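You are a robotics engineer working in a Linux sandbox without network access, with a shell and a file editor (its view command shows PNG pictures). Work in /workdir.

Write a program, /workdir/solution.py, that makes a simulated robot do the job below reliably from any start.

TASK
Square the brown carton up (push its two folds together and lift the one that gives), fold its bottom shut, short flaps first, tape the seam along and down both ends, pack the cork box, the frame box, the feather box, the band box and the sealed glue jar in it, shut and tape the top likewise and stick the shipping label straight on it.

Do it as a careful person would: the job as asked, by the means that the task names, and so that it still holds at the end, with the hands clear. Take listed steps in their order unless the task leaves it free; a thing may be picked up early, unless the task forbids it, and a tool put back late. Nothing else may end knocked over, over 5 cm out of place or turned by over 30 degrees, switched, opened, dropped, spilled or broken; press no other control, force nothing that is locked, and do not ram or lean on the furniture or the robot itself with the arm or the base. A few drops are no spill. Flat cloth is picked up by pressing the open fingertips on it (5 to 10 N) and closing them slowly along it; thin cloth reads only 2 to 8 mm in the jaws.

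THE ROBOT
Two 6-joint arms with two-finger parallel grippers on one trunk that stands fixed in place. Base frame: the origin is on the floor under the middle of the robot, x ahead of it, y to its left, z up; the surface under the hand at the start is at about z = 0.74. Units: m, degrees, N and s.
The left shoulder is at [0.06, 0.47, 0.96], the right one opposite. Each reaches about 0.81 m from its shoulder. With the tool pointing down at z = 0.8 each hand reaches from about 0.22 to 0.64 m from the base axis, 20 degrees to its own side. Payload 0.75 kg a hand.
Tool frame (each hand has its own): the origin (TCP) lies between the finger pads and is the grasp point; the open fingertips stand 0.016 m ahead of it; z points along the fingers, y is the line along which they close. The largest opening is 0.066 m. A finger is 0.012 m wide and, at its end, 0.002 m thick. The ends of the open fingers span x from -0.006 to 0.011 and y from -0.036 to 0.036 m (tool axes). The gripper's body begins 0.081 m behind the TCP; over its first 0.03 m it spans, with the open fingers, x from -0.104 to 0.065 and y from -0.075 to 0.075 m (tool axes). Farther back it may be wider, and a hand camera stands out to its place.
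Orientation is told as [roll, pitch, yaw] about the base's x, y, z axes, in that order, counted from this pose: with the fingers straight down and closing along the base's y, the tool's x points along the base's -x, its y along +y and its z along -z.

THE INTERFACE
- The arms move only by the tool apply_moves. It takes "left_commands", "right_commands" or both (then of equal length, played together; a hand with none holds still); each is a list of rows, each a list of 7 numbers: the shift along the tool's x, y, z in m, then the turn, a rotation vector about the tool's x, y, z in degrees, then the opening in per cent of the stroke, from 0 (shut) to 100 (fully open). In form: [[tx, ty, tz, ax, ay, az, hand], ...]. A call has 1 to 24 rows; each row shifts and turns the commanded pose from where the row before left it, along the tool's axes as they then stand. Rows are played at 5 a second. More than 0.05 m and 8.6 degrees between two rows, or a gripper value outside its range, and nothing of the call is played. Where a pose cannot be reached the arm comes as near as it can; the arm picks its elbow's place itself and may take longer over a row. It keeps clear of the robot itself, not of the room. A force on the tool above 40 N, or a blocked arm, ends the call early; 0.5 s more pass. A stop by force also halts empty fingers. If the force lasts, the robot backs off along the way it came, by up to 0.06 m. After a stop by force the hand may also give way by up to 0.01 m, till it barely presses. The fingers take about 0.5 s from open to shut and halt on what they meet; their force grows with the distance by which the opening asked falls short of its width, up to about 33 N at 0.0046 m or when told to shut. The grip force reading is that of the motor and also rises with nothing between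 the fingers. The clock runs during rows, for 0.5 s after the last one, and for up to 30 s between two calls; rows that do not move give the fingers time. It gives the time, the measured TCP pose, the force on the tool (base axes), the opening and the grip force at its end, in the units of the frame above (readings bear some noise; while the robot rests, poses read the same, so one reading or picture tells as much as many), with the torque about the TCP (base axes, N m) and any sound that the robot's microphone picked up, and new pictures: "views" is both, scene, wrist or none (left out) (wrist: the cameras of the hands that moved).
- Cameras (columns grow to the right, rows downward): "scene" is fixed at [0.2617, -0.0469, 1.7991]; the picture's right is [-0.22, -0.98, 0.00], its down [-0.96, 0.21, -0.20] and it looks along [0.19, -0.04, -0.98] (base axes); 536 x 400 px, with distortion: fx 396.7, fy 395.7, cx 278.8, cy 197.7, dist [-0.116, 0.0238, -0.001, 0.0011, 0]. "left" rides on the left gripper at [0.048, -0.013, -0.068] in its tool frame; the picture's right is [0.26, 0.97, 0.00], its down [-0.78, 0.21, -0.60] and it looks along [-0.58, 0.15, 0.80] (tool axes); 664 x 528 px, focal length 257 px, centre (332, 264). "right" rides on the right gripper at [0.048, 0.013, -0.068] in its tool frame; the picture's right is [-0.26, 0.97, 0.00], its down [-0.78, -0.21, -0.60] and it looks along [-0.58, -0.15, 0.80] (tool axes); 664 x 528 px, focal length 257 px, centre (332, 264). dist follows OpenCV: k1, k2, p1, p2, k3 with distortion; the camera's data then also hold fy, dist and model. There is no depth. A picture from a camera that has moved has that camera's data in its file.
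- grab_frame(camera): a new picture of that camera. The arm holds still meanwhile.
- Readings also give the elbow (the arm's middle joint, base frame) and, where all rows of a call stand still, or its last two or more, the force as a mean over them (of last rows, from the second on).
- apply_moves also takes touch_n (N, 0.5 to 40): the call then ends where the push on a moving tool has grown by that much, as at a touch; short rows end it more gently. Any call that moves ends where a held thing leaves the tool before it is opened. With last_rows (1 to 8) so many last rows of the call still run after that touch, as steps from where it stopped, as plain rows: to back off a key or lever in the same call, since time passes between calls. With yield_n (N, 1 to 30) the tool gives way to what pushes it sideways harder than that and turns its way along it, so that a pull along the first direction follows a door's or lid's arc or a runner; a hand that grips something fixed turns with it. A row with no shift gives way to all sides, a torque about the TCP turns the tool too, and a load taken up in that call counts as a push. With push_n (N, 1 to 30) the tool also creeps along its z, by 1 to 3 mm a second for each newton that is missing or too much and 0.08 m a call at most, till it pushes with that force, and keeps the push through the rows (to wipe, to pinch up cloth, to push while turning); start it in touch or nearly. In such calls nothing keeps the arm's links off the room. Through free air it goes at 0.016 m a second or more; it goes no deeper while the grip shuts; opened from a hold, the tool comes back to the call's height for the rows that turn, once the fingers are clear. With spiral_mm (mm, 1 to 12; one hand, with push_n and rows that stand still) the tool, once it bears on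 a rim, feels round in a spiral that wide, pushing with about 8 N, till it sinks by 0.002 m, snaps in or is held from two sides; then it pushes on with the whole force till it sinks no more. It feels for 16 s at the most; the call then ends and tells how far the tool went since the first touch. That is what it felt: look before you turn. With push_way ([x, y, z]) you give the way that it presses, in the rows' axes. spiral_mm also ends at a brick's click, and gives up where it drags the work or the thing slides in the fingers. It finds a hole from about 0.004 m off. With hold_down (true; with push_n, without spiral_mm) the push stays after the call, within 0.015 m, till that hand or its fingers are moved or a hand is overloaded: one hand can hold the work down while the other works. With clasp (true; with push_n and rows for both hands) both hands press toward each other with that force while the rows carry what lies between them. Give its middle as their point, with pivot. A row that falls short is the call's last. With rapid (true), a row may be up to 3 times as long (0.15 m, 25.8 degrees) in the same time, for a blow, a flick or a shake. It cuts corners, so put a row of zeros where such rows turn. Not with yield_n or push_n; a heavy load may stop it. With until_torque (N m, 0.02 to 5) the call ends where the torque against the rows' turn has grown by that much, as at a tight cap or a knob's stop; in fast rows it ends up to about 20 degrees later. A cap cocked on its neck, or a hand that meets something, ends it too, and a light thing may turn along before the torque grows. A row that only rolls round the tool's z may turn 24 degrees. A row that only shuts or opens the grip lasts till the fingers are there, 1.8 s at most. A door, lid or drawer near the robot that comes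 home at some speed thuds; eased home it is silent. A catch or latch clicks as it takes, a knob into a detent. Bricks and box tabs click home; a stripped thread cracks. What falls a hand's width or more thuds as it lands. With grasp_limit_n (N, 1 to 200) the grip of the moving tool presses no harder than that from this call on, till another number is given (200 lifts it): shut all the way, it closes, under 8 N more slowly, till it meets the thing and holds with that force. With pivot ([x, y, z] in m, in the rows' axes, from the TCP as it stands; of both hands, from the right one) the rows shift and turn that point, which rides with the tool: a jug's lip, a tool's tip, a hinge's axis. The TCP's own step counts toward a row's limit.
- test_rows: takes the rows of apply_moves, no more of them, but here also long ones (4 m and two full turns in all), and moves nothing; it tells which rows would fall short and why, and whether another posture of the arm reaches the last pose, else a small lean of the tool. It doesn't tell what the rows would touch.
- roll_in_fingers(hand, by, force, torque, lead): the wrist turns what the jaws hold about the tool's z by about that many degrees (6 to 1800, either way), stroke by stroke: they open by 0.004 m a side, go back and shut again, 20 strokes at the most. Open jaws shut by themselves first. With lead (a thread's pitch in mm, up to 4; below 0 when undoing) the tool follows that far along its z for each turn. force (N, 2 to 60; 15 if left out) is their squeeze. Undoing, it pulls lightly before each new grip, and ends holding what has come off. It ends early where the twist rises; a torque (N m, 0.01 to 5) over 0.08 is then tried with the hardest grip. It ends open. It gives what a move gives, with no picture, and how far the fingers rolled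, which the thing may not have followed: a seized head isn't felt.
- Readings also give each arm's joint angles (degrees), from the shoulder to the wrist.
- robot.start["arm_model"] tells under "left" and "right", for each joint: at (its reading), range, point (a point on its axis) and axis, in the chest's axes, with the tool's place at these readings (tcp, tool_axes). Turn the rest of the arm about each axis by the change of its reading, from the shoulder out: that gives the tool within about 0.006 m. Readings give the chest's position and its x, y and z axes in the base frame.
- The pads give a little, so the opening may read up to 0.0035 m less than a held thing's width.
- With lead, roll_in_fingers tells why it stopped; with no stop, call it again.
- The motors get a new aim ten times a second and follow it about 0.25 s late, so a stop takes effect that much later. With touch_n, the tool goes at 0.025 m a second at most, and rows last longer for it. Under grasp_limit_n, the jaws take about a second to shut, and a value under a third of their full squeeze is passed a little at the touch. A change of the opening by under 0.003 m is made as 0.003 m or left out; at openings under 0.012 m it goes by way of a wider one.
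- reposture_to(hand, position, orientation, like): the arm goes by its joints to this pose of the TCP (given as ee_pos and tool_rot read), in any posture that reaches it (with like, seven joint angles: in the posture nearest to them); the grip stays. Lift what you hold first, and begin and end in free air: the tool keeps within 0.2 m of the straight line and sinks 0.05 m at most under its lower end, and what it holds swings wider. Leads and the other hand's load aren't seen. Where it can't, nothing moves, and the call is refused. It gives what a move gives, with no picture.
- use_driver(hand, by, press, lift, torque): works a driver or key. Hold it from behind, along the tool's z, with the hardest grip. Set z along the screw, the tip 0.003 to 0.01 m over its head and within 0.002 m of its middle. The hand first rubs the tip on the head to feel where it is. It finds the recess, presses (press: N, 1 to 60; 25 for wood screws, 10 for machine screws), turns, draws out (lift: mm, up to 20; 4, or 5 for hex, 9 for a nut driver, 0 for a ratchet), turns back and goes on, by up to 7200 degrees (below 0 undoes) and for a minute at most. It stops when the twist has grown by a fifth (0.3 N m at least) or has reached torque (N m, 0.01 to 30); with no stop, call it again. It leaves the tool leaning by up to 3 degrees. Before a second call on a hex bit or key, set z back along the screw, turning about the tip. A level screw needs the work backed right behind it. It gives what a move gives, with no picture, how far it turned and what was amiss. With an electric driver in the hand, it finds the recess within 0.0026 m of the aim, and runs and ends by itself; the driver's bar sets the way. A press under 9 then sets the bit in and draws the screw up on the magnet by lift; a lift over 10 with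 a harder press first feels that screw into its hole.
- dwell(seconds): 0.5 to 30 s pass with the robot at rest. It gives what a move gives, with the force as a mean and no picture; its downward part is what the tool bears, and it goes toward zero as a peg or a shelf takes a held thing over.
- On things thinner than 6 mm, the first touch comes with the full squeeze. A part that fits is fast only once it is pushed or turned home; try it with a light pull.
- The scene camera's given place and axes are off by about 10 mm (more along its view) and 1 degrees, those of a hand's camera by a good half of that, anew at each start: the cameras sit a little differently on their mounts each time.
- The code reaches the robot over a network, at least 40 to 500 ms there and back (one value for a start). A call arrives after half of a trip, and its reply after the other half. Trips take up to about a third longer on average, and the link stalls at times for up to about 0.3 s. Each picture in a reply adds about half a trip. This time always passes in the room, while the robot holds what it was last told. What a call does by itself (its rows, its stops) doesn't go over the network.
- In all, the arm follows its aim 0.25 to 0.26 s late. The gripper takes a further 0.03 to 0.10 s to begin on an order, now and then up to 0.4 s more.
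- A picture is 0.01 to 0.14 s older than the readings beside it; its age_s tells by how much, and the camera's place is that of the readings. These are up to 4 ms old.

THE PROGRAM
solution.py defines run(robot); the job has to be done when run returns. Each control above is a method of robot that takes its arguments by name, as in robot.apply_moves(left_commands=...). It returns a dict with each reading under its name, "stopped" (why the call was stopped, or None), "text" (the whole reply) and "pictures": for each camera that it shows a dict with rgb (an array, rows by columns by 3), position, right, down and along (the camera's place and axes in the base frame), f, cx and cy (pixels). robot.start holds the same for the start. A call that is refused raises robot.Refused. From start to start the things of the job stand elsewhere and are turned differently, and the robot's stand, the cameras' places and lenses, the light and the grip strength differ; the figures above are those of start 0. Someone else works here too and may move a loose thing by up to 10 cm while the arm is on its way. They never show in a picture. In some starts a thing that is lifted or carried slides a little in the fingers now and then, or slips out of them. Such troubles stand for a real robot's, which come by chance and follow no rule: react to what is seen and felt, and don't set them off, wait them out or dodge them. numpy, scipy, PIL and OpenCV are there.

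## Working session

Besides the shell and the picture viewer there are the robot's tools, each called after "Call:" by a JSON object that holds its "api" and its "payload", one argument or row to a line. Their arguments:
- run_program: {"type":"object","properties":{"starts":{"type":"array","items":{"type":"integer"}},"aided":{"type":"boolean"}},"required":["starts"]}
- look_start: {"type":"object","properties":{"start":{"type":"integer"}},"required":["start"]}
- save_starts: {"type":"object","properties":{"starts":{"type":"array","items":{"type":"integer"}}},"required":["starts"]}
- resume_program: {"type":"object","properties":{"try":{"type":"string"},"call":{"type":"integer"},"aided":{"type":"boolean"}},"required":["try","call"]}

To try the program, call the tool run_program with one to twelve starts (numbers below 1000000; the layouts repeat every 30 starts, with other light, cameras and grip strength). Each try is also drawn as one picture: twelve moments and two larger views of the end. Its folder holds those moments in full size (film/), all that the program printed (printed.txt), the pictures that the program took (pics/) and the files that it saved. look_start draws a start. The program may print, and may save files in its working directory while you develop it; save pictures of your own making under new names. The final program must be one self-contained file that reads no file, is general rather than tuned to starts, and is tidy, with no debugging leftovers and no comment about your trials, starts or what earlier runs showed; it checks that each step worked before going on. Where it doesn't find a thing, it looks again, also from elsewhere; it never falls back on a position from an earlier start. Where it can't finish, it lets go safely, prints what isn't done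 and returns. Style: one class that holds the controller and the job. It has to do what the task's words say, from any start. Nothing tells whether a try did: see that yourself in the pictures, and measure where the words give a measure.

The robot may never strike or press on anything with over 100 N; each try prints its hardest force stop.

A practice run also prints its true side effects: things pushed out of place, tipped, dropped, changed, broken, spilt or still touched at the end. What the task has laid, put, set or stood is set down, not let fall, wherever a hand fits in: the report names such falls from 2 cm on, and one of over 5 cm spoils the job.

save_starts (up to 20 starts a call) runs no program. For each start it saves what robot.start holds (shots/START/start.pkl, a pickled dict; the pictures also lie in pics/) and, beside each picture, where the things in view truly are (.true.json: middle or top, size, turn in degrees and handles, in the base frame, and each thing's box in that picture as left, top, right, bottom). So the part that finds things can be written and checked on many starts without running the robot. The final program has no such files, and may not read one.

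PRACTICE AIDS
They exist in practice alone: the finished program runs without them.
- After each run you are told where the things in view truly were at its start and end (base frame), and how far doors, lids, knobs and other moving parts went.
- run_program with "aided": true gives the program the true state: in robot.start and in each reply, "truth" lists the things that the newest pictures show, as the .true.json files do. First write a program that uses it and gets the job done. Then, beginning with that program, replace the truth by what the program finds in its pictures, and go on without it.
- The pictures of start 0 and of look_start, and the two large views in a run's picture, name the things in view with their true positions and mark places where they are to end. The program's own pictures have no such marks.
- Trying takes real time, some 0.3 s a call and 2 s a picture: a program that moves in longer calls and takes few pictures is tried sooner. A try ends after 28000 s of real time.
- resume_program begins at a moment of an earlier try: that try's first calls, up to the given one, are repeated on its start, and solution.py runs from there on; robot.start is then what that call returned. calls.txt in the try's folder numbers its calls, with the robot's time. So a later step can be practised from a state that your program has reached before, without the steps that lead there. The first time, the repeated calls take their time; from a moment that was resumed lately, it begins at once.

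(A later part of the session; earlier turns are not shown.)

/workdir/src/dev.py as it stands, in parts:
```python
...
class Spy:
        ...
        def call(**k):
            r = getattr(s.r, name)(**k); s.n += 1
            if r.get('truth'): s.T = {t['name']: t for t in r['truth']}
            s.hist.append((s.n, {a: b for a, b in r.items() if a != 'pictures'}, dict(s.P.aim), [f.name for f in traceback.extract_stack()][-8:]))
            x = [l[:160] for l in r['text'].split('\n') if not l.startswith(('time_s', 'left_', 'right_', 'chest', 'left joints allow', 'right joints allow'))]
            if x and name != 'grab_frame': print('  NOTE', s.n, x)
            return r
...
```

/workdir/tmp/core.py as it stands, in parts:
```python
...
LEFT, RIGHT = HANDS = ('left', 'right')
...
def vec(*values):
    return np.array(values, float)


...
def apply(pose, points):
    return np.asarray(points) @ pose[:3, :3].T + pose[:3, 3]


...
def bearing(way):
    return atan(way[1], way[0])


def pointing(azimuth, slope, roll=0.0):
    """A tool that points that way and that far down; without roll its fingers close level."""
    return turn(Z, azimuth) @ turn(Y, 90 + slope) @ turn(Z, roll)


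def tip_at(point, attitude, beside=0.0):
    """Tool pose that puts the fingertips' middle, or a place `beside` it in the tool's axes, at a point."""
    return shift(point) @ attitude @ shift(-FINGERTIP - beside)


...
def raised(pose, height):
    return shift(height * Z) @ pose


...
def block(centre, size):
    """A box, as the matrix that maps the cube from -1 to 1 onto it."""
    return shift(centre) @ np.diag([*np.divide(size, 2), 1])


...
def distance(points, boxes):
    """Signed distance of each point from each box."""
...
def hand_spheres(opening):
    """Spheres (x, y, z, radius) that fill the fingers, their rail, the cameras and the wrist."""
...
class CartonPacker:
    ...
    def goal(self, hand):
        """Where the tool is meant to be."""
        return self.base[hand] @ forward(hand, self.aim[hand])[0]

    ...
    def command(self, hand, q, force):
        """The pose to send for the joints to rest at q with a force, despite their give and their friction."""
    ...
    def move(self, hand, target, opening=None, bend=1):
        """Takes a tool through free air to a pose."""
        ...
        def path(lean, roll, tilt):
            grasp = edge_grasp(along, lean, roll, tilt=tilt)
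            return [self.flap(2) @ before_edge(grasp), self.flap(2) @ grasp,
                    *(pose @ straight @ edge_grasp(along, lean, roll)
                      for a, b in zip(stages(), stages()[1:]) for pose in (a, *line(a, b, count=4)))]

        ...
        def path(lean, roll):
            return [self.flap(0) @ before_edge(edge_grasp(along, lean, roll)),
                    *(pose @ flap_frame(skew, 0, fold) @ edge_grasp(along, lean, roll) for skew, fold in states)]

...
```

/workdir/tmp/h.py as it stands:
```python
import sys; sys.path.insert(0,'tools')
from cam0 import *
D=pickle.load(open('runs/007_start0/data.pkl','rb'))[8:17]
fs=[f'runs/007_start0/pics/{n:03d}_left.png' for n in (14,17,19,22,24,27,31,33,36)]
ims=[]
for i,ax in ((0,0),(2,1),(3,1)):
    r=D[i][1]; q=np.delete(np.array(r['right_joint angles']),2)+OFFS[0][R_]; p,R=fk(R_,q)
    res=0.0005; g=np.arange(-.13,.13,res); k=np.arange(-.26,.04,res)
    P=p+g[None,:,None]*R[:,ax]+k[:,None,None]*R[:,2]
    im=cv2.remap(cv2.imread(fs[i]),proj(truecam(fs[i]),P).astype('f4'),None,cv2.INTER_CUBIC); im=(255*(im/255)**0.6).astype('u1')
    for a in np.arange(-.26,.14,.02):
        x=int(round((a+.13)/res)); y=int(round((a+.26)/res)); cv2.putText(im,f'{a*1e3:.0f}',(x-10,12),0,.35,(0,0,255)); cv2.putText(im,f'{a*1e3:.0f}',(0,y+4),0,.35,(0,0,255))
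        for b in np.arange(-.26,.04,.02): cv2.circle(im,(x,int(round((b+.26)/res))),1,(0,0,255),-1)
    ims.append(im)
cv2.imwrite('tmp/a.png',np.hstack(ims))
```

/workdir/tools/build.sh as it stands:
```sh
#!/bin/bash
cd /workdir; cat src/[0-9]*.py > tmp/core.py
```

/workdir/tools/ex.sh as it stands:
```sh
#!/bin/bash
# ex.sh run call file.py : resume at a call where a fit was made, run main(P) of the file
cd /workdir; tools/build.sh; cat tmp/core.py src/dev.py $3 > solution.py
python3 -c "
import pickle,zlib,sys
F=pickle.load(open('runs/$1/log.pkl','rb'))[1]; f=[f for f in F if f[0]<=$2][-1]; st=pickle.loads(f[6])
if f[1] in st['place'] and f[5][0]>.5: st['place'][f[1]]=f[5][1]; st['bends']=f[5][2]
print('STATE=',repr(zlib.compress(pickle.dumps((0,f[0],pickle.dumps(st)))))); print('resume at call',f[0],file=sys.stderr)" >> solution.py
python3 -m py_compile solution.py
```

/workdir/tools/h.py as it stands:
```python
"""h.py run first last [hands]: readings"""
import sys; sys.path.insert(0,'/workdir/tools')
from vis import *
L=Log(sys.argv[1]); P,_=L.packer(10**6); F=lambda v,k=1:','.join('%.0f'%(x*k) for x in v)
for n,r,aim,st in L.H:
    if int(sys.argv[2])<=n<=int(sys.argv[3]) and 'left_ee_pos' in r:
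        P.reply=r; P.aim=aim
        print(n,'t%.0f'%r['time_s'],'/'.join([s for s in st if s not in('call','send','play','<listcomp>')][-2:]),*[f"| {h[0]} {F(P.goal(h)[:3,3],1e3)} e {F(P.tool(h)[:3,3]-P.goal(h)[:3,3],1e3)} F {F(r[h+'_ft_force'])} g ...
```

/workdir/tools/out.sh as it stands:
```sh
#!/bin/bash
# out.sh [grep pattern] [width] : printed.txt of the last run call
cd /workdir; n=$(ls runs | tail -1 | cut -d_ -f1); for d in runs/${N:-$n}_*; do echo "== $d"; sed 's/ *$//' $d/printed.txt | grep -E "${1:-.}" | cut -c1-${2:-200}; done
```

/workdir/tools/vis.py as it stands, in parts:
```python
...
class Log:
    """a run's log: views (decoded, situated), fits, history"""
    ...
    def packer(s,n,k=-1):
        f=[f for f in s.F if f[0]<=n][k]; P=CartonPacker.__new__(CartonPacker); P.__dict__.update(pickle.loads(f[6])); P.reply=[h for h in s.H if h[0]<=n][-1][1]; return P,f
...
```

Call:
{"api": "run_program", "payload": {
  "starts": [0,28,1,7],
  "aided": true
}}

```text
start 0: the program ran to its end; ended at 524 s after 196 calls; force stops 0; side effects: none; picture: runs/080_start0/film.png
truly, at the start (base frame, m): brown carton middle [0.39, -0.174, 0.742], turned -68.0 degrees; cork box middle [0.325, 0.031, 0.753], turned 174.0 degrees; brown carton inside top [0.348, -0.191, 0.818], turned -68.0 degrees; frame box middle [0.448, 0.032, 0.76], turned 171.0 degrees; feather box middle [0.336, 0.216, 0.755], turned 150.0 degrees; band box middle [0.481, 0.24, 0.754], turned 179.0 degrees; sealed glue jar middle [0.467, 0.149, 0.759], turned -27.0 degrees; shipping label middle [0.568, 0.125, 0.815], turned -110.0 degrees; brown carton left bottom flap middle [0.3, -0.178, 0.748], turned to 0.0 degrees (shut 90.0, open 0.0); brown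 carton left wall middle [0.378, -0.146, 0.748], turned to 2.0 degrees (shut 90.0, open 0.0); brown carton front bottom flap middle [0.307, -0.208, 0.742], turned to 0.0 degrees (shut 90.0, open 0.0); brown carton left top flap middle [0.457, -0.115, 0.748], turned to 0.0 degrees (shut 90.0, open 0.0); brown carton front top flap middle [0.472, -0.141, 0.742], turned to 0.0 degrees (shut 90.0, open 0.0); brown carton back bottom flap middle [0.363, -0.347, 0.751], turned to 0.0 degrees (shut 90.0, open 0.0); brown carton back wall middle [0.446, -0.313, 0.751], turned to 178.0 degrees (shut 90.0, open 0.0); label feeder middle [0.593, 0.116, 0.777], turned -110.0 degrees
truly, at the end (base frame, m): brown carton middle [0.462, 0.011, 0.902], turned 131.0 degrees; cork box middle [0.325, 0.122, 0.753], turned -29.0 degrees; brown carton inside top [0.398, -0.046, 0.925], turned 131.0 degrees; frame box middle [0.463, 0.062, 0.76], turned -167.0 degrees; feather box middle [0.336, 0.216, 0.755], turned 150.0 degrees; band box middle [0.481, 0.24, 0.754], turned 179.0 degrees; sealed glue jar middle [0.467, 0.149, 0.759], turned -27.0 degrees; shipping label middle [0.568, 0.125, 0.815], turned -110.0 degrees; glued skirt middle [0.355, -0.758, 0.781], turned 90.0 degrees; glued skirt middle [0.445, -0.758, 0.781], turned 90.0 degrees; red tape gun middle [0.476, -0.519, 0.769], turned 13.0 degrees; glued skirt middle [0.4, -0.842, 0.781], turned 90.0 degrees; glued skirt middle [0.535, -0.758, 0.781], turned 90.0 degrees; glued skirt middle [0.49, -0.842, 0.781], turned 90.0 degrees; blank cork middle [0.335, -0.934, 0.757], turned -90.0 degrees
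truly, parts that move: brown carton left bottom flap turns from 90 (shut) to 0 (open) degrees: 0 at the start, -0.2 to 1.4 on the way, 1.4 at the end; brown carton left wall turns from 90 (shut) to 0 (open) degrees: 2 at the start, 2 to 135 on the way, 82.4 at the end; brown carton front bottom flap turns from 90 (shut) to 0 (open) degrees: 0 at the start, -3 to 4.5 on the way, -1.3 at the end; brown carton left top flap turns from 90 (shut) to 0 (open) degrees: 0 at the start, -0.1 to 0 on the way, -0.1 at the end; brown carton front top flap turns from 90 (shut) to 0 (open) degrees: 0 at the start, -0.2 to 0 on the way, -0.2 at the end; brown carton back bottom flap turns from 90 (shut) to 0 (open) degrees: 0 at the start, -8.5 to 1.4 on the way, -1.5 at the end; brown carton back wall turns from 90 (shut) to 0 (open) degrees: 178 at the start, 45 to 178 on the way, 97.6 at the end; brown carton back top flap turns from 90 (shut) to 0 (open) degrees: 0 at the start, 0 to 0.9 on the way, 0.9 at the end

start 28: the program ran to its end; ended at 612 s after 202 calls; force stops 0; side effects: order carton back bottom is still touched; order carton front bottom is still touched; picture: runs/080_start28/film.png
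truly, at the start (base frame, m): brown carton middle [0.358, -0.115, 0.742], turned -76.0 degrees; cork box middle [0.48, 0.233, 0.753], turned 31.0 degrees; brown carton inside top [0.315, -0.126, 0.819], turned -76.0 degrees; frame box middle [0.376, 0.088, 0.76], turned -139.0 degrees; feather box middle [0.348, 0.324, 0.755], turned 172.0 degrees; band box middle [0.291, 0.222, 0.754], turned -73.0 degrees; sealed glue jar middle [0.584, 0.3, 0.759], turned -39.0 degrees; shipping label middle [0.481, 0.095, 0.815], turned -89.0 degrees; brown carton left wall middle [0.351, -0.086, 0.748], turned to 2.0 degrees (shut 90.0, open 0.0); brown carton left bottom flap middle [0.268, -0.107, 0.748], turned to 0.0 degrees (shut 90.0, open 0.0); brown carton front bottom flap middle [0.272, -0.137, 0.742], turned to -0.0 degrees (shut 90.0, open 0.0); brown carton left top flap middle [0.433, -0.064, 0.748], turned to 0.0 degrees (shut 90.0, open 0.0); brown carton front top flap middle [0.444, -0.093, 0.742], turned to -0.0 degrees (shut 90.0, open 0.0); brown carton back wall middle [0.396, -0.26, 0.751], turned to 178.0 degrees (shut 90.0, open 0.0); brown carton back bottom flap middle [0.31, -0.282, 0.751], turned to 0.0 degrees (shut 90.0, open 0.0); brown carton back top flap middle [0.482, -0.238, 0.751], turned to 0.0 degrees (shut 90.0, open 0.0)
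truly, at the end (base frame, m): brown carton middle [0.461, -0.006, 0.894], turned 154.0 degrees; cork box middle [0.48, 0.233, 0.753], turned 31.0 degrees; brown carton inside top [0.423, -0.082, 0.92], turned 154.0 degrees; frame box middle [0.368, 0.096, 0.76], turned -152.0 degrees; feather box middle [0.348, 0.324, 0.755], turned 172.0 degrees; band box middle [0.291, 0.222, 0.754], turned -73.0 degrees; sealed glue jar middle [0.584, 0.3, 0.759], turned -39.0 degrees; shipping label middle [0.481, 0.095, 0.815], turned -89.0 degrees; brown carton front bottom flap middle [0.451, -0.025, 0.98], turned to 2.4 degrees (shut 90.0, open 0.0); brown carton back bottom flap middle [0.387, -0.157, 0.947], turned to 1.2 degrees (shut 90.0, open 0.0); brown carton back wall middle [0.395, -0.141, 0.86], turned to 89.6 degrees (shut 90.0, open 0.0); brown carton right bottom flap middle [0.362, -0.051, 0.921], turned to 92.8 degrees (shut 90.0, open 0.0); brown carton left bottom flap middle [0.496, -0.126, 0.952], turned to 36.7 degrees (shut 90.0, open 0.0); brown carton right wall middle [0.332, -0.026, 0.877], turned to 90.4 degrees (shut 90.0, open 0.0); brown carton left wall middle [0.524, -0.121, 0.877], turned to 90.4 degrees (shut 90.0, open 0.0); brown carton back top flap middle [0.406, -0.118, 0.775], turned to 9.8 degrees (shut 90.0, open 0.0)
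truly, parts that move: brown carton left wall turns from 90 (shut) to 0 (open) degrees: 2 at the start, 2 to 135 on the way, 90.4 at the end; brown carton left bottom flap turns from 90 (shut) to 0 (open) degrees: 0 at the start, -0.8 to 71.7 on the way, 36.7 at the end; brown carton front bottom flap turns from 90 (shut) to 0 (open) degrees: -0 at the start, -2.3 to 5.6 on the way, 2.4 at the end; brown carton left top flap turns from 90 (shut) to 0 (open) degrees: 0 at the start, -0.6 to 0 on the way, -0.6 at the end; brown carton front top flap turns from 90 (shut) to 0 (open) degrees: -0 at the start, -0 to 1.2 on the way, 1.1 at the end; brown carton back wall turns from 90 (shut) to 0 (open) degrees: 178 at the start, 45 to 178 on the way, 89.6 at the end; brown carton back bottom flap turns from 90 (shut) to 0 (open) degrees: 0 at the start, -5.4 to 4.9 on the way, 1.2 at the end; brown carton back top flap turns from 90 (shut) to 0 (open) degrees: 0 at the start, -7.8 to 10.4 on the way, 9.8 at the end

start 1: the program ran to its end; ended at 471 s after 208 calls; force stops 1, the hardest at 40 N; side effects: order carton left is still touched; picture: runs/080_start1/film.png
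truly, at the start (base frame, m): brown carton middle [0.366, -0.122, 0.742], turned -66.0 degrees; cork box middle [0.325, 0.057, 0.753], turned 11.0 degrees; brown carton inside top [0.326, -0.14, 0.819], turned -66.0 degrees; frame box middle [0.497, -0.009, 0.76], turned -84.0 degrees; feather box middle [0.337, 0.171, 0.755], turned -24.0 degrees; band box middle [0.548, 0.165, 0.754], turned 45.0 degrees; sealed glue jar middle [0.578, 0.259, 0.759], turned 69.0 degrees; shipping label middle [0.594, -0.06, 0.815], turned -71.0 degrees; brown carton back wall middle [0.427, -0.259, 0.751], turned to 178.0 degrees (shut 90.0, open 0.0); brown carton left wall middle [0.354, -0.094, 0.748], turned to 2.0 degrees (shut 90.0, open 0.0); brown carton back bottom flap middle [0.346, -0.295, 0.751], turned to 0.0 degrees (shut 90.0, open 0.0); brown carton front bottom flap middle [0.285, -0.158, 0.742], turned to -0.0 degrees (shut 90.0, open 0.0); brown carton left bottom flap middle [0.277, -0.129, 0.748], turned to 0.0 degrees (shut 90.0, open 0.0); brown carton back top flap middle [0.508, -0.223, 0.751], turned to 0.0 degrees (shut 90.0, open 0.0); brown carton front top flap middle [0.448, -0.086, 0.742], turned to -0.0 degrees (shut 90.0, open 0.0); brown carton left top flap middle [0.432, -0.06, 0.748], turned to 0.0 degrees (shut 90.0, open 0.0)
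truly, at the end (base frame, m): brown carton middle [0.43, -0.128, 0.742], turned -89.0 degrees; cork box middle [0.425, 0.123, 0.753], turned 60.0 degrees; brown carton inside top [0.385, -0.128, 0.818], turned -89.0 degrees; frame box middle [0.407, 0.24, 0.76], turned -180.0 degrees; feather box middle [0.337, 0.171, 0.755], turned -24.0 degrees; band box middle [0.548, 0.165, 0.754], turned 45.0 degrees; sealed glue jar middle [0.578, 0.259, 0.759], turned 69.0 degrees; shipping label middle [0.595, -0.06, 0.815], turned -71.0 degrees; brown carton back wall middle [0.432, -0.277, 0.751], turned to 178.0 degrees (shut 90.0, open 0.0); brown carton left wall middle [0.429, -0.097, 0.748], turned to 2.0 degrees (shut 90.0, open 0.0); brown carton front top flap middle [0.518, -0.126, 0.742], turned to 0.0 degrees (shut 90.0, open 0.0); brown carton front bottom flap middle [0.341, -0.129, 0.742], turned to 0.0 degrees (shut 90.0, open 0.0); brown carton back top flap middle [0.52, -0.276, 0.751], turned to 0.0 degrees (shut 90.0, open 0.0); brown carton left top flap middle [0.514, -0.096, 0.748], turned to 0.0 degrees (shut 90.0, open 0.0); brown carton back bottom flap middle [0.343, -0.279, 0.751], turned to 0.0 degrees (shut 90.0, open 0.0); brown carton left bottom flap middle [0.344, -0.099, 0.748], turned to 0.0 degrees (shut 90.0, open 0.0)
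truly, parts that move: brown carton back wall turns from 90 (shut) to 0 (open) degrees: 178 at the start, 178 to 178 on the way, 178 at the end; brown carton left wall turns from 90 (shut) to 0 (open) degrees: 2 at the start, 2 to 2 on the way, 2 at the end; brown carton back bottom flap turns from 90 (shut) to 0 (open) degrees: 0 at the start, 0 to 0 on the way, 0 at the end; brown carton front bottom flap turns from 90 (shut) to 0 (open) degrees: -0 at the start, -0 to -0 on the way, 0 at the end; brown carton left bottom flap turns from 90 (shut) to 0 (open) degrees: 0 at the start, 0 to 0 on the way, 0 at the end; brown carton back top flap turns from 90 (shut) to 0 (open) degrees: 0 at the start, 0 to 0 on the way, 0 at the end; brown carton front top flap turns from 90 (shut) to 0 (open) degrees: -0 at the start, -0 to -0 on the way, 0 at the end; brown carton left top flap turns from 90 (shut) to 0 (open) degrees: 0 at the start, 0 to 0 on the way, 0 at the end

start 7: the program ran to its end; ended at 206 s after 85 calls; force stops 0; side effects: order carton front bottom is still touched; picture: runs/080_start7/film.png
truly, at the start (base frame, m): brown carton middle [0.49, -0.071, 0.742], turned -74.0 degrees; cork box middle [0.389, 0.16, 0.753], turned 11.0 degrees; brown carton inside top [0.447, -0.083, 0.818], turned -74.0 degrees; frame box middle [0.503, 0.174, 0.76], turned -95.0 degrees; feather box middle [0.387, 0.259, 0.755], turned -92.0 degrees; band box middle [0.463, 0.343, 0.754], turned -97.0 degrees; sealed glue jar middle [0.594, 0.348, 0.759], turned 126.0 degrees; shipping label middle [0.657, 0.172, 0.815], turned -98.0 degrees; brown carton left bottom flap middle [0.4, -0.065, 0.748], turned to 0.0 degrees (shut 90.0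, open 0.0); brown carton front bottom flap middle [0.404, -0.095, 0.742], turned to 0.0 degrees (shut 90.0, open 0.0); brown carton left wall middle [0.482, -0.042, 0.748], turned to 2.0 degrees (shut 90.0, open 0.0); brown carton back bottom flap middle [0.445, -0.239, 0.751], turned to 0.0 degrees (shut 90.0, open 0.0); brown carton back wall middle [0.53, -0.215, 0.751], turned to 178.0 degrees (shut 90.0, open 0.0); brown carton left top flap middle [0.564, -0.019, 0.748], turned to 0.0 degrees (shut 90.0, open 0.0); brown carton front top flap middle [0.575, -0.047, 0.742], turned to 0.0 degrees (shut 90.0, open 0.0); brown carton back top flap middle [0.616, -0.191, 0.751], turned to 0.0 degrees (shut 90.0, open 0.0)
truly, at the end (base frame, m): brown carton middle [0.461, -0.065, 0.742], turned -80.0 degrees; cork box middle [0.389, 0.16, 0.753], turned 11.0 degrees; brown carton inside top [0.417, -0.072, 0.819], turned -80.0 degrees; frame box middle [0.503, 0.174, 0.76], turned -95.0 degrees; feather box middle [0.387, 0.259, 0.755], turned -92.0 degrees; band box middle [0.463, 0.343, 0.754], turned -97.0 degrees; sealed glue jar middle [0.594, 0.348, 0.759], turned 126.0 degrees; shipping label middle [0.657, 0.172, 0.815], turned -98.0 degrees; brown carton front bottom flap middle [0.373, -0.08, 0.742], turned to -0.0 degrees (shut 90.0, open 0.0); brown carton left bottom flap middle [0.372, -0.049, 0.748], turned to 0.1 degrees (shut 90.0, open 0.0); brown carton right bottom flap middle [0.407, -0.256, 0.744], turned to -0.0 degrees (shut 90.0, open 0.0); brown carton back bottom flap middle [0.398, -0.227, 0.751], turned to 0.0 degrees (shut 90.0, open 0.0); red tape gun middle [0.499, -0.398, 0.769], turned 16.0 degrees; brown carton right wall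 middle [0.491, -0.242, 0.744], turned to 2.0 degrees (shut 90.0, open 0.0); brown carton left wall middle [0.456, -0.035, 0.748], turned to 2.0 degrees (shut 90.0, open 0.0); brown carton back wall middle [0.486, -0.212, 0.751], turned to 178.0 degrees (shut 90.0, open 0.0)
truly, parts that move: brown carton left bottom flap turns from 90 (shut) to 0 (open) degrees: 0 at the start, 0 to 0.1 on the way, 0.1 at the end; brown carton front bottom flap turns from 90 (shut) to 0 (open) degrees: 0 at the start, 0 to 0 on the way, -0 at the end; brown carton left wall turns from 90 (shut) to 0 (open) degrees: 2 at the start, 2 to 2 on the way, 2 at the end; brown carton back bottom flap turns from 90 (shut) to 0 (open) degrees: 0 at the start, 0 to 0 on the way, 0 at the end; brown carton back wall turns from 90 (shut) to 0 (open) degrees: 178 at the start, 178 to 178 on the way, 178 at the end; brown carton left top flap turns from 90 (shut) to 0 (open) degrees: 0 at the start, 0 to 0 on the way, 0 at the end; brown carton front top flap turns from 90 (shut) to 0 (open) degrees: 0 at the start, 0 to 0 on the way, 0 at the end; brown carton back top flap turns from 90 (shut) to 0 (open) degrees: 0 at the start, 0 to 0 on the way, 0 at the end
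```

```bash
cd /workdir; head -10 tmp/top.txt; tools/out.sh 'STEP|END|ERR|NOTE|lift| z' 250
```

```text
10:19:34
%CPU   RSS COMMAND
10:20:04
%CPU   RSS COMMAND
 100  3972 ps -eo pcpu,rss,args --sort=-pcpu
== runs/080_start0
STEP 0 find the things call 0 10:19:21 cpu 0 pics 0
STEP 1 open the carton call 58 10:22:42 cpu 60 pics 27
  125 z3.2 at 461,-198,749/-96 nz0 err -2,0,-0/-0.3 sq 2(2)  l e-5,-0,-2 F-5,8,20 r e-0,-0,0 F-4,0,3
  126 z1.0 at 461,-198,749/-96 nz0 err -2,0,-0/-0.3 sq 2(2)  l e-5,-0,-2 F-6,9,20 r e1,-5,-2 F-5,-7,3
  128 lift 0.78 at 464,-179,796/-96 nz-0 err -2,0,-0/-0.4 sq 42(42) rb3 l e-4,-0,-2 F-4,7,19 r e-2,-3,-4 F-3,-2,-4
STEP 2 square the carton up call 139 10:26:00 cpu 81 pics 56
STEP 3 fold the short bottom flaps call 168 10:27:36 cpu 85 pics 66
ERR 196 RuntimeError('the carton is not to be seen') ['fold_short_flaps:1504', 'push_short_flap:1471', 'see:1693', 'see:980']
END 10:28:53 cpu 93 pics 79
== runs/080_start1
STEP 0 find the things call 0 10:19:21 cpu 0 pics 0
STEP 1 open the carton call 58 10:22:56 cpu 72 pics 27
  NOTE 208 ['stops so far: 1, the hardest at 40 N', 'stopped in row 16 (right hand): the force on the tool passed its limit at 40 N (the readings are from after the stop); the commanded pose is now the measured on']
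ERR 208 RuntimeError('a move ended early (stopped in row 16 (right hand): the force on the tool passed its limit at 40 N (the readings are from after the stop); the commanded pose is now the measured one)') ['open_carton:1236', 'slide_flat:1215', 'pl
END 10:28:17 cpu 109 pics 85
== runs/080_start28
STEP 0 find the things call 0 10:19:21 cpu 0 pics 0
STEP 1 open the carton call 58 10:23:15 cpu 79 pics 27
  104 z3.8 at 418,-190,746/-116 nz0 err -1,2,-0/-0.1 sq 2(2)  l e-2,1,-2 F-6,10,20 r e1,-1,1 F-4,-2,4
  105 z1.1 at 418,-190,746/-116 nz0 err -1,2,-0/-0.1 sq 2(2)  l e-2,1,-2 F-7,12,21 r e-2,-6,-2 F-7,-10,4
  107 lift 0.78 at 426,-174,793/-116 nz-0 err -1,3,0/-0.1 sq 41(42) rb2 l e-2,1,-2 F-4,10,20 r e-4,-3,-6 F-1,-5,-8
STEP 2 square the carton up call 118 10:26:13 cpu 90 pics 49
STEP 3 fold the short bottom flaps call 146 10:27:54 cpu 94 pics 59
  NOTE 183 ['stopped in row 3 (right hand): the held thing left the tool; the commanded pose is now the measured one']
  NOTE 185 ['stopped in row 3 (right hand): the held thing left the tool; the commanded pose is now the measured one']
STEP 4 shut and tape the bottom call 189 10:29:52 cpu 99 pics 81
  NOTE 202 ['stops so far: 1', 'stopped in row 15 (left hand): the arm was blocked (hand on something outside); the commanded pose is now the measured one']
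ERR 202 RuntimeError('a move ended early (stopped in row 15 (left hand): the arm was blocked (hand on something outside); the commanded pose is now the measured one)') ['seal:1614', 'fold_long_flaps:1542', 'play:583', 'send:602']
END 10:30:27 cpu 100 pics 84
== runs/080_start7
STEP 0 find the things call 0 10:19:21 cpu 0 pics 0
STEP 1 open the carton call 58 10:22:58 cpu 65 pics 27
  NOTE 85 ["left hand out of reach, approached as far as the arm can: row 7 (row 7: the arm would meet the robot's body; short by 0.003 m and 0.0 degrees)"]
ERR 85 RuntimeError('a move ended early (out of reach)') ['open_carton:1237', 'lift_fold:1259', 'go:625', 'play:583', 'send:602']
END 10:23:56 cpu 70 pics 37
```

```bash
cd /workdir; for s in 0 28; do sed 's/ *$//' runs/080_start$s/printed.txt | sed -n '/ lift /,$p' | cut -c1-170; done; sed 's/ *$//' runs/080_start1/printed.txt | grep carto | cut -c1-70 | paste - -; python3 tools/h.py 080_start7 80 85 l
```

```text
  128 lift 0.78 at 464,-179,796/-96 nz-0 err -2,0,-0/-0.4 sq 42(42) rb3 l e-4,-0,-2 F-4,7,19 r e-2,-3,-4 F-3,-2,-4
  130 top at 471,-101,818/-96 nz-0 err -10,-78,-22/-0.4 sq 108(42) rb3 l e-4,-0,-2 F-3,6,18 r e3,-4,1 F-4,-4,2
  139 see carto sh0.16 x7 d12 at 465,-164,810/-96 nz0 err -2,-5,-3/-0.2 sq 58(54)
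STEP 2 square the carton up call 139 10:26:00 cpu 81 pics 56
  142 see carto sh0.86 x1 d5 at 465,-164,810/-96 nz0 err -1,-0,-1/-0.3 sq 58(58)
  155 see carto sh0.60 x1 d9 at 384,-124,881/143 nz-86 err -1,-1,0/0.1 sq 58(59) bb-3
  160 peak at 393,-120,879/149 nz-89 err -9,-6,3/-5.8 sq 135(59) rb-13 l e10,7,-2 F7,-1,1 r e-11,12,-3 F-14,-1,-3
  164 see carto sh0.61 x1 d12 at 393,-137,877/143 nz-86 err -1,3,-0/-0.2 sq 92(91)
  168 see carto sh0.71 x1 d8 at 397,-134,869/143 nz-90 err -1,1,0/-0.3 sq 89(89)
STEP 3 fold the short bottom flaps call 168 10:27:36 cpu 85 pics 66
  169 see carto sh0.68 x1 d1 at 397,-134,869/143 nz-90 err -1,1,-0/-0.2 sq 89(90)
  174 see carto sh0.79 x1 d2 at 397,-134,869/143 nz-90 err -2,1,1/-0.2 sq 89(89)
  177 short at 407,-168,869/177 nz-90 err -11,35,1/-34.3 sq 41(89) rb3 l e1,-6,22 F-6,12,12 r e2,-1,-6 F13,3,-2
ERR 196 RuntimeError('the carton is not to be seen') ['fold_short_flaps:1504', 'push_short_flap:1471', 'see:1693', 'see:980']
END 10:28:53 cpu 93 pics 79

  107 lift 0.78 at 426,-174,793/-116 nz-0 err -1,3,0/-0.1 sq 41(42) rb2 l e-2,1,-2 F-4,10,20 r e-4,-3,-6 F-1,-5,-8
  109 top at 461,-101,815/-116 nz-0 err -36,-70,-21/-0.1 sq 108(42) rb3 l e-2,1,-2 F-5,9,20 r e-1,-3,-0 F-5,-6,2
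  118 see carto sh0.15 x7 d24 at 434,-158,808/-116 nz0 err 3,11,-9/-0.2 sq 58(52)
STEP 2 square the carton up call 118 10:26:13 cpu 90 pics 49
  121 see carto sh0.78 x1 d11 at 434,-158,808/-116 nz0 err 0,1,-7/-0.1 sq 58(58)
  133 see carto sh0.68 x1 d10 at 383,-123,879/143 nz-86 err 1,-3,-1/0.3 sq 59(58) bb-3
  138 peak at 393,-119,878/150 nz-88 err -9,-7,0/-6.0 sq 135(58) rb-12 l e11,4,0 F10,-9,-2 r e-11,13,-3 F-14,1,-2
  142 see carto sh0.79 x1 d13 at 394,-133,874/143 nz-86 err -2,-1,-2/0.1 sq 94(93)
  146 see carto sh0.77 x1 d7 at 397,-134,866/143 nz-90 err -2,0,-1/0.0 sq 90(89)
STEP 3 fold the short bottom flaps call 146 10:27:54 cpu 94 pics 59
  147 see carto sh0.77 x1 d1 at 397,-134,866/143 nz-90 err -1,0,-1/0.2 sq 90(89)
  152 see carto sh0.77 x1 d3 at 397,-134,866/143 nz-90 err -3,0,0/0.4 sq 90(90)
  155 short at 397,-137,866/148 nz-90 err -3,3,0/-4.7 sq 92(90) rb98 bb3 l e-4,-9,20 F-7,12,11 r e3,-4,-7 F17,3,-1
  158 see carto sh0.73 x1 d6 at 396,-132,866/147 nz-90 err -3,1,-0/-0.3 sq 92(92) rb53
  161 see carto sh0.76 x1 d3 at 396,-132,866/147 nz-90 err -0,-1,0/0.4 sq 92(93) rb53
  164 short at 399,-124,866/148 nz-90 err -4,-9,0/-0.0 sq 87(93) lb72 rb53 fb-2 l e-5,-2,-5 F-6,10,-0 r e19,-11,38 F1,-14,26
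  167 see carto sh0.77 x1 d4 at 399,-130,866/147 nz-90 err -1,-0,-1/0.1 sq 86(87) lb39 rb53
  171 see carto sh0.68 x1 d3 at 399,-130,866/147 nz-90 err -3,-1,0/0.9 sq 86(86) lb39 rb53
  176 pinch at 405,-137,874/148 nz-86 err -8,6,-7/0.3 sq 86(86) lb36 rb53 r e2,-3,9 F-4,-4,10
  178 see carto sh0.67 x1 d5 at 401,-130,866/145 nz-90 err -2,-0,0/0.7 sq 86(86) lb37 rb53
  180 see carto sh0.68 x1 d1 at 401,-130,866/145 nz-90 err -1,-0,1/-0.1 sq 86(86) rb53 lb37
  NOTE 183 ['stopped in row 3 (right hand): the held thing left the tool; the commanded pose is now the measured one']
  NOTE 185 ['stopped in row 3 (right hand): the held thing left the tool; the commanded pose is now the measured one']
  187 pinch at 401,-131,867/144 nz-90 err -1,1,0/0.8 sq 87(86) rb154 r e2,1,1 F-5,-8,1
  189 see carto sh0.68 x1 d3 at 399,-130,866/144 nz-90 err -1,0,0/0.2 sq 87(87) rb103 lb37
STEP 4 shut and tape the bottom call 189 10:29:52 cpu 99 pics 81
  193 see carto sh0.85 x1 d1 at 399,-130,866/144 nz-90 err -1,-1,-0/0.0 sq 87(87) lb37 rb103
  198 near at 439,-93,867/144 nz-90 err -41,-37,-0/0.3 sq 87(87) bb5 rb93 lb37 bt-4 l e40,33,-11 F8,15,-0 r e1,-1,5 F-8,-14,17
  NOTE 202 ['stops so far: 1', 'stopped in row 15 (left hand): the arm was blocked (hand on something outside); the commanded pose is now the measured one']
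ERR 202 RuntimeError('a move ended early (stopped in row 15 (left hand): the arm was blocked (hand on something outside); the commanded pose is now the measured one)') ['
END 10:30:27 cpu 100 pics 84

STEP 1 open the carton call 58 10:22:56 cpu 72 pics 27	  59 see carto sh0.92 x1 d1 ?
  104 see carto sh0.92 x1 d1 at 399,-192,750/-66 nz-0 err -0,-2,-1/-0.	  115 see carto sh0.82 x1 d31 at 415,-187,750/-95 nz0 err 1,-2,-1/-1.4
  119 see carto sh0.90 x1 d2 at 415,-187,750/-95 nz0 err -0,-2,-1/-0.7	  127 see carto sh0.91 x1 d20 at 427,-198,750/-91 nz-0 err -0,-2,-1/-0
  131 see carto sh0.89 x1 d0 at 427,-198,750/-91 nz-0 err -0,-2,-1/-0.	  139 see carto sh0.91 x1 d21 at 427,-201,750/-92 nz-0 err 0,-2,-1/-0.
  143 see carto sh0.91 x1 d0 at 427,-201,750/-92 nz-0 err -0,-2,-1/-0.	  151 see carto sh0.91 x1 d21 at 428,-202,750/-91 nz0 err 0,-2,-1/-0.9
  155 see carto sh0.90 x1 d0 at 428,-202,750/-91 nz0 err 0,-2,-1/-0.9 	  163 see carto sh0.91 x1 d21 at 429,-202,750/-91 nz-0 err 0,-2,-1/-0.
  167 see carto sh0.90 x1 d0 at 429,-202,750/-91 nz-0 err -0,-2,-1/-0.	  175 see carto sh0.91 x1 d20 at 428,-199,750/-90 nz0 err 0,-2,-1/-0.9
  179 see carto sh0.90 x1 d0 at 428,-199,750/-90 nz0 err 0,-2,-1/-0.9 	  187 see carto sh0.90 x1 d24 at 429,-206,750/-91 nz-0 err 0,-2,-1/-0.
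  191 see carto sh0.90 x1 d0 at 429,-206,750/-91 nz-0 err -0,-2,-1/-0.	  199 see carto sh0.91 x1 d20 at 429,-201,750/-91 nz0 err 0,-2,-1/-1.0
  203 see carto sh0.90 x1 d0 at 429,-201,750/-91 nz0 err 0,-2,-1/-0.9 	ERR 208 RuntimeError('a move ended early (stopped in row 16 (right han
80 t199 touch/trim | l 318,-117,785 e -1,0,-3 F 2,-11,-5 g0.0
81 t200 touch/go | l 318,-117,769 e -1,0,-0 F -3,12,4 g0.0
82 t202 lift_fold/go | l 320,-116,768 e -3,-1,-0 F -2,9,4 g0.0
83 t203 lift_fold/trim | l 320,-116,768 e 2,-0,-0 F 2,-14,-5 g0.0
84 t204 lift_fold/go | l 328,-115,766 e 1,-0,0 F -2,4,2 g0.0
85 t206 lift_fold/go | l 334,-114,763 e -5,1,-3 F -1,-1,12 g0.0
```

View /workdir/runs/080_start0/film.png

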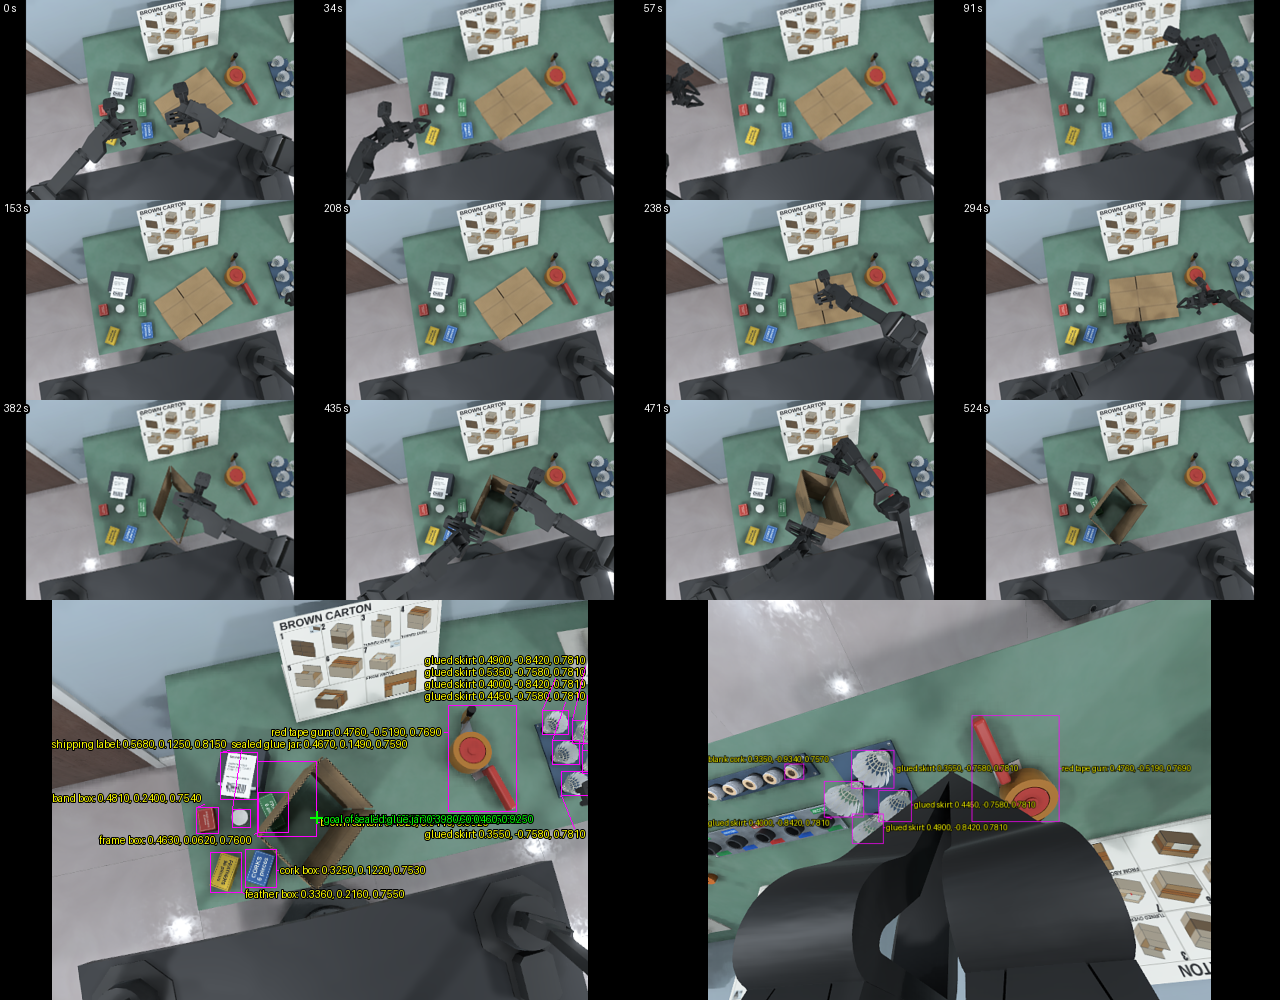

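```bash
cd /workdir
cat > tmp/t.py <<'E'
import sys; sys.path.insert(0,'tools')
from vis import *
H=hand_spheres(0)
for run,n in (('080_start0',124),('080_start28',103),('080_start7',85),('076_start0',121),('076_start28',101)):
    L=Log(run); P,f=L.packer(n); P.aim=[h for h in L.H if h[0]==n][0][2]; g=P.goal(LEFT); B=block((0, 0, 0.796), (0.36, 1.2, 0.062))[None]
    c=P.command(LEFT,P.aim[LEFT],-16*Z); d=[distance(apply(T,H[:,:3]),B)[:,0]-H[:,3] for T in (g,raised(g,-.03),c)]
    print(run,g[:3,3],bearing(g[:3,2]).round(),[(round(1e3*e.min()),int(e.argmin())) for e in d],(apply(c,(0,0,-.14))-apply(g,(0,0,-.14)))*1e3)
E
python3 tmp/t.py
cat > exp/f3.py <<'E'
def main(s):
    s.move(LEFT,tip_at((.30,-.02,.80),pointing(-10,40,70)),0); T=s.sent[LEFT]
    def row(d): return [*map(float,T[:3,:3].T@vec(*d)),0,0,0,0]
    def go(*ds): r=s.robot.apply_moves(left_commands=[row(d) for d in ds]+[row((0,0,0))]*2); print(r['left_ee_pos'],r['left_tool_rot'],r['stopped'],[l for l in r['text'].split('\n') if 'reach' in l])
    go((0,0,.04),(.04,0,0)); go((0,0,-.04),(-.04,0,0)); go((-.03,0,0),(-.03,0,0)); go((.03,0,0),(.03,0,0)); go((0,0,.04),(.04,0,0))
E
tools/ex.sh 076_start0 59 exp/f3.py
```

```text
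080_start0 [ 0.336 -0.133  0.761] -30.0 [(24, 43), (3, 44), (4, 44)] [ -2.302   9.261 -29.771]
080_start28 [ 0.322 -0.088  0.758] -40.0 [(19, 36), (-1, 40), (-8, 40)] [-12.068   2.927 -26.415]
080_start7 [ 0.334 -0.114  0.763] -14.0 [(16, 43), (-1, 44), (-8, 43)] [ -6.921   8.155 -38.395]
076_start0 [ 0.335 -0.164  0.761] -39.0 [(36, 36), (16, 40), (17, 40)] [ -1.118   9.746 -34.604]
076_start28 [ 0.329 -0.111  0.759] -40.0 [(29, 36), (10, 40), (-4, 40)] [-12.405   2.883 -28.864]resume at call 59
```

Call:
{"api": "resume_program", "payload": {
  "try": "076_start0",
  "call": 59
}}

```text
start 0: the program ran to its end; ended at 158 s after 2 calls; force stops 0; side effects: none; picture: runs/081_start0/film.png
truly, at the start (base frame, m): brown carton middle [0.39, -0.174, 0.742], turned -68.0 degrees; cork box middle [0.325, 0.031, 0.753], turned 174.0 degrees; brown carton inside top [0.348, -0.191, 0.818], turned -68.0 degrees; frame box middle [0.448, 0.032, 0.76], turned 171.0 degrees; feather box middle [0.336, 0.216, 0.755], turned 150.0 degrees; band box middle [0.481, 0.24, 0.754], turned 179.0 degrees; sealed glue jar middle [0.467, 0.149, 0.759], turned -27.0 degrees; shipping label middle [0.568, 0.125, 0.815], turned -110.0 degrees; brown carton left bottom flap middle [0.3, -0.178, 0.748], turned to 0.0 degrees (shut 90.0, open 0.0); brown carton left wall middle [0.378, -0.146, 0.748], turned to 2.0 degrees (shut 90.0, open 0.0); brown carton front bottom flap middle [0.307, -0.208, 0.742], turned to 0.0 degrees (shut 90.0, open 0.0); brown carton left top flap middle [0.457, -0.115, 0.748], turned to 0.0 degrees (shut 90.0, open 0.0); brown carton front top flap middle [0.472, -0.141, 0.742], turned to 0.0 degrees (shut 90.0, open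 0.0); brown carton back bottom flap middle [0.363, -0.347, 0.751], turned to 0.0 degrees (shut 90.0, open 0.0); brown carton back wall middle [0.446, -0.313, 0.751], turned to 178.0 degrees (shut 90.0, open 0.0); label feeder middle [0.593, 0.116, 0.777], turned -110.0 degrees
truly, at the end (base frame, m): cork box middle [0.325, 0.031, 0.753], turned 174.0 degrees; brown carton inside top [0.348, -0.191, 0.818], turned -68.0 degrees; frame box middle [0.448, 0.032, 0.76], turned 171.0 degrees; feather box middle [0.336, 0.216, 0.755], turned 150.0 degrees; band box middle [0.481, 0.24, 0.754], turned 179.0 degrees; sealed glue jar middle [0.467, 0.149, 0.759], turned -27.0 degrees; shipping label middle [0.568, 0.125, 0.815], turned -110.0 degrees; brown carton left wall middle [0.378, -0.146, 0.748], turned to 2.0 degrees (shut 90.0, open 0.0); brown carton left bottom flap middle [0.3, -0.178, 0.748], turned to 0.0 degrees (shut 90.0, open 0.0); brown carton left top flap middle [0.457, -0.115, 0.748], turned to 0.0 degrees (shut 90.0, open 0.0); brown carton front bottom flap middle [0.307, -0.208, 0.742], turned to 0.0 degrees (shut 90.0, open 0.0); brown carton front top flap middle [0.472, -0.141, 0.742], turned to 0.0 degrees (shut 90.0, open 0.0); glued skirt middle [0.355, -0.758, 0.781], turned 90.0 degrees; label feeder middle [0.593, 0.116, 0.777], turned -110.0 degrees; glued skirt middle [0.445, -0.758, 0.781], turned 90.0 degrees; brown carton back wall middle [0.446, -0.313, 0.751], turned to 178.0 degrees (shut 90.0, open 0.0)
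truly, parts that move: brown carton left bottom flap turns from 90 (shut) to 0 (open) degrees: 0 at the start, 0 to 0 on the way, 0 at the end; brown carton left wall turns from 90 (shut) to 0 (open) degrees: 2 at the start, 2 to 2 on the way, 2 at the end; brown carton front bottom flap turns from 90 (shut) to 0 (open) degrees: 0 at the start, 0 to 0 on the way, 0 at the end; brown carton left top flap turns from 90 (shut) to 0 (open) degrees: 0 at the start, 0 to 0 on the way, 0 at the end; brown carton front top flap turns from 90 (shut) to 0 (open) degrees: 0 at the start, 0 to 0 on the way, 0 at the end; brown carton back bottom flap turns from 90 (shut) to 0 (open) degrees: 0 at the start, 0 to 0 on the way, 0 at the end; brown carton back wall turns from 90 (shut) to 0 (open) degrees: 178 at the start, 178 to 178 on the way, 178 at the end; brown carton right bottom flap turns from 90 (shut) to 0 (open) degrees: -0 at the start, -0 to -0 on the way, -0 at the end
```

```bash
cd /workdir; tools/out.sh . 420
```

```text
== runs/081_start0
  NOTE 61 ["left hand out of reach, approached as far as the arm can: row 7 (row 7: the arm would meet the robot's body; short by 0.006 m and 1.0 degrees)"]
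ERR 61 RuntimeError('a move ended early (out of reach)') ['main:1718', 'move:779', 'travel:770', 'play:583', 'send:602']
END 10:32:52 cpu 0 pics 0
```

```bash
cd /workdir; sed -i 's/(.30,-.02,.80)/(.345,-.02,.79)/; s/go((-.03,0,0),(-.03,0,0)); go((.03,0,0),(.03,0,0))/go((-.04,0,0),(-.04,0,0)); go((.04,0,0),(.04,0,0))/' exp/f3.py; sed -i "s/go((0,0,.04),(.04,0,0))$/go((0,0,.04),(.04,0,0)); go((0,0,-.04),(-.04,0,0),(-.04,0,0),(-.04,0,0),(-.03,0,0),(.03,0,0),(.04,0,0),(.04,0,0),(0,0,.04),(.04,0,0))/" exp/f3.py; tools/ex.sh 076_start0 59 exp/f3.py
```

```text
resume at call 59
```

Call:
{"api": "resume_program", "payload": {
  "try": "076_start0",
  "call": 59
}}

```text
start 0: the program ran to its end; ended at 166 s after 8 calls; force stops 0; side effects: none; picture: runs/082_start0/film.png
truly, at the start (base frame, m): brown carton middle [0.39, -0.174, 0.742], turned -68.0 degrees; cork box middle [0.325, 0.031, 0.753], turned 174.0 degrees; brown carton inside top [0.348, -0.191, 0.818], turned -68.0 degrees; frame box middle [0.448, 0.032, 0.76], turned 171.0 degrees; feather box middle [0.336, 0.216, 0.755], turned 150.0 degrees; band box middle [0.481, 0.24, 0.754], turned 179.0 degrees; sealed glue jar middle [0.467, 0.149, 0.759], turned -27.0 degrees; shipping label middle [0.568, 0.125, 0.815], turned -110.0 degrees; brown carton left bottom flap middle [0.3, -0.178, 0.748], turned to 0.0 degrees (shut 90.0, open 0.0); brown carton left wall middle [0.378, -0.146, 0.748], turned to 2.0 degrees (shut 90.0, open 0.0); brown carton front bottom flap middle [0.307, -0.208, 0.742], turned to 0.0 degrees (shut 90.0, open 0.0); brown carton left top flap middle [0.457, -0.115, 0.748], turned to 0.0 degrees (shut 90.0, open 0.0); brown carton front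 top flap middle [0.472, -0.141, 0.742], turned to 0.0 degrees (shut 90.0, open 0.0); brown carton back bottom flap middle [0.363, -0.347, 0.751], turned to 0.0 degrees (shut 90.0, open 0.0); brown carton back wall middle [0.446, -0.313, 0.751], turned to 178.0 degrees (shut 90.0, open 0.0); label feeder middle [0.593, 0.116, 0.777], turned -110.0 degrees
truly, at the end (base frame, m): cork box middle [0.325, 0.031, 0.753], turned 174.0 degrees; brown carton inside top [0.348, -0.191, 0.818], turned -68.0 degrees; frame box middle [0.448, 0.032, 0.76], turned 171.0 degrees; feather box middle [0.336, 0.216, 0.755], turned 150.0 degrees; band box middle [0.481, 0.24, 0.754], turned 179.0 degrees; sealed glue jar middle [0.467, 0.149, 0.759], turned -27.0 degrees; shipping label middle [0.568, 0.125, 0.815], turned -110.0 degrees; brown carton left wall middle [0.378, -0.146, 0.748], turned to 2.0 degrees (shut 90.0, open 0.0); brown carton left bottom flap middle [0.3, -0.178, 0.748], turned to 0.0 degrees (shut 90.0, open 0.0); brown carton left top flap middle [0.457, -0.115, 0.748], turned to 0.0 degrees (shut 90.0, open 0.0); brown carton front bottom flap middle [0.307, -0.208, 0.742], turned to 0.0 degrees (shut 90.0, open 0.0); brown carton front top flap middle [0.472, -0.141, 0.742], turned to 0.0 degrees (shut 90.0, open 0.0); glued skirt middle [0.355, -0.758, 0.781], turned 90.0 degrees; label feeder middle [0.593, 0.116, 0.777], turned -110.0 degrees; brown carton back wall middle [0.446, -0.313, 0.751], turned to 178.0 degrees (shut 90.0, open 0.0); brown carton back bottom flap middle [0.363, -0.347, 0.751], turned to 0.0 degrees (shut 90.0, open 0.0)
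truly, parts that move: brown carton left bottom flap turns from 90 (shut) to 0 (open) degrees: 0 at the start, 0 to 0 on the way, 0 at the end; brown carton left wall turns from 90 (shut) to 0 (open) degrees: 2 at the start, 2 to 2 on the way, 2 at the end; brown carton front bottom flap turns from 90 (shut) to 0 (open) degrees: 0 at the start, 0 to 0 on the way, 0 at the end; brown carton left top flap turns from 90 (shut) to 0 (open) degrees: 0 at the start, 0 to 0 on the way, 0 at the end; brown carton front top flap turns from 90 (shut) to 0 (open) degrees: 0 at the start, 0 to 0 on the way, 0 at the end; brown carton back bottom flap turns from 90 (shut) to 0 (open) degrees: 0 at the start, 0 to 0 on the way, 0 at the end; brown carton back wall turns from 90 (shut) to 0 (open) degrees: 178 at the start, 178 to 178 on the way, 178 at the end; brown carton right bottom flap turns from 90 (shut) to 0 (open) degrees: -0 at the start, -0 to -0 on the way, -0 at the end
```

```bash
cd /workdir; tools/out.sh . 420
```

```text
== runs/082_start0
[0.3761, -0.0162, 0.8265] [49.7, -13.5, -86.1] None []
[0.3383, -0.024, 0.801] [49.9, -15.5, -86.3] None []
  NOTE 64 ["left hand out of reach, approached as far as the arm can: row 1 (row 1: the arm would meet the robot's body; short by 0.004 m and 0.0 degrees)"]
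[0.3039, -0.0217, 0.7927] [50.1, -14.6, -86.3] None ["left hand out of reach, approached as far as the arm can: row 1 (row 1: the arm would meet the robot's body; short by 0.004 m and 0.0 degrees)"]
[0.3794, -0.02, 0.8017] [50.0, -15.2, -86.0] None []
[0.4199, -0.0175, 0.8274] [49.5, -13.7, -86.1] None []
  NOTE 67 ["left hand out of reach, approached as far as the arm can: row 5 (row 5: the arm would meet the robot's body; short by 0.026 m and 0.0 degrees)"]
[0.3037, -0.0179, 0.7855] [50.0, -14.1, -85.9] None ["left hand out of reach, approached as far as the arm can: row 5 (row 5: the arm would meet the robot's body; short by 0.026 m and 0.0 degrees)"]
ALL DONE 67
END 10:33:39 cpu 0 pics 0
```

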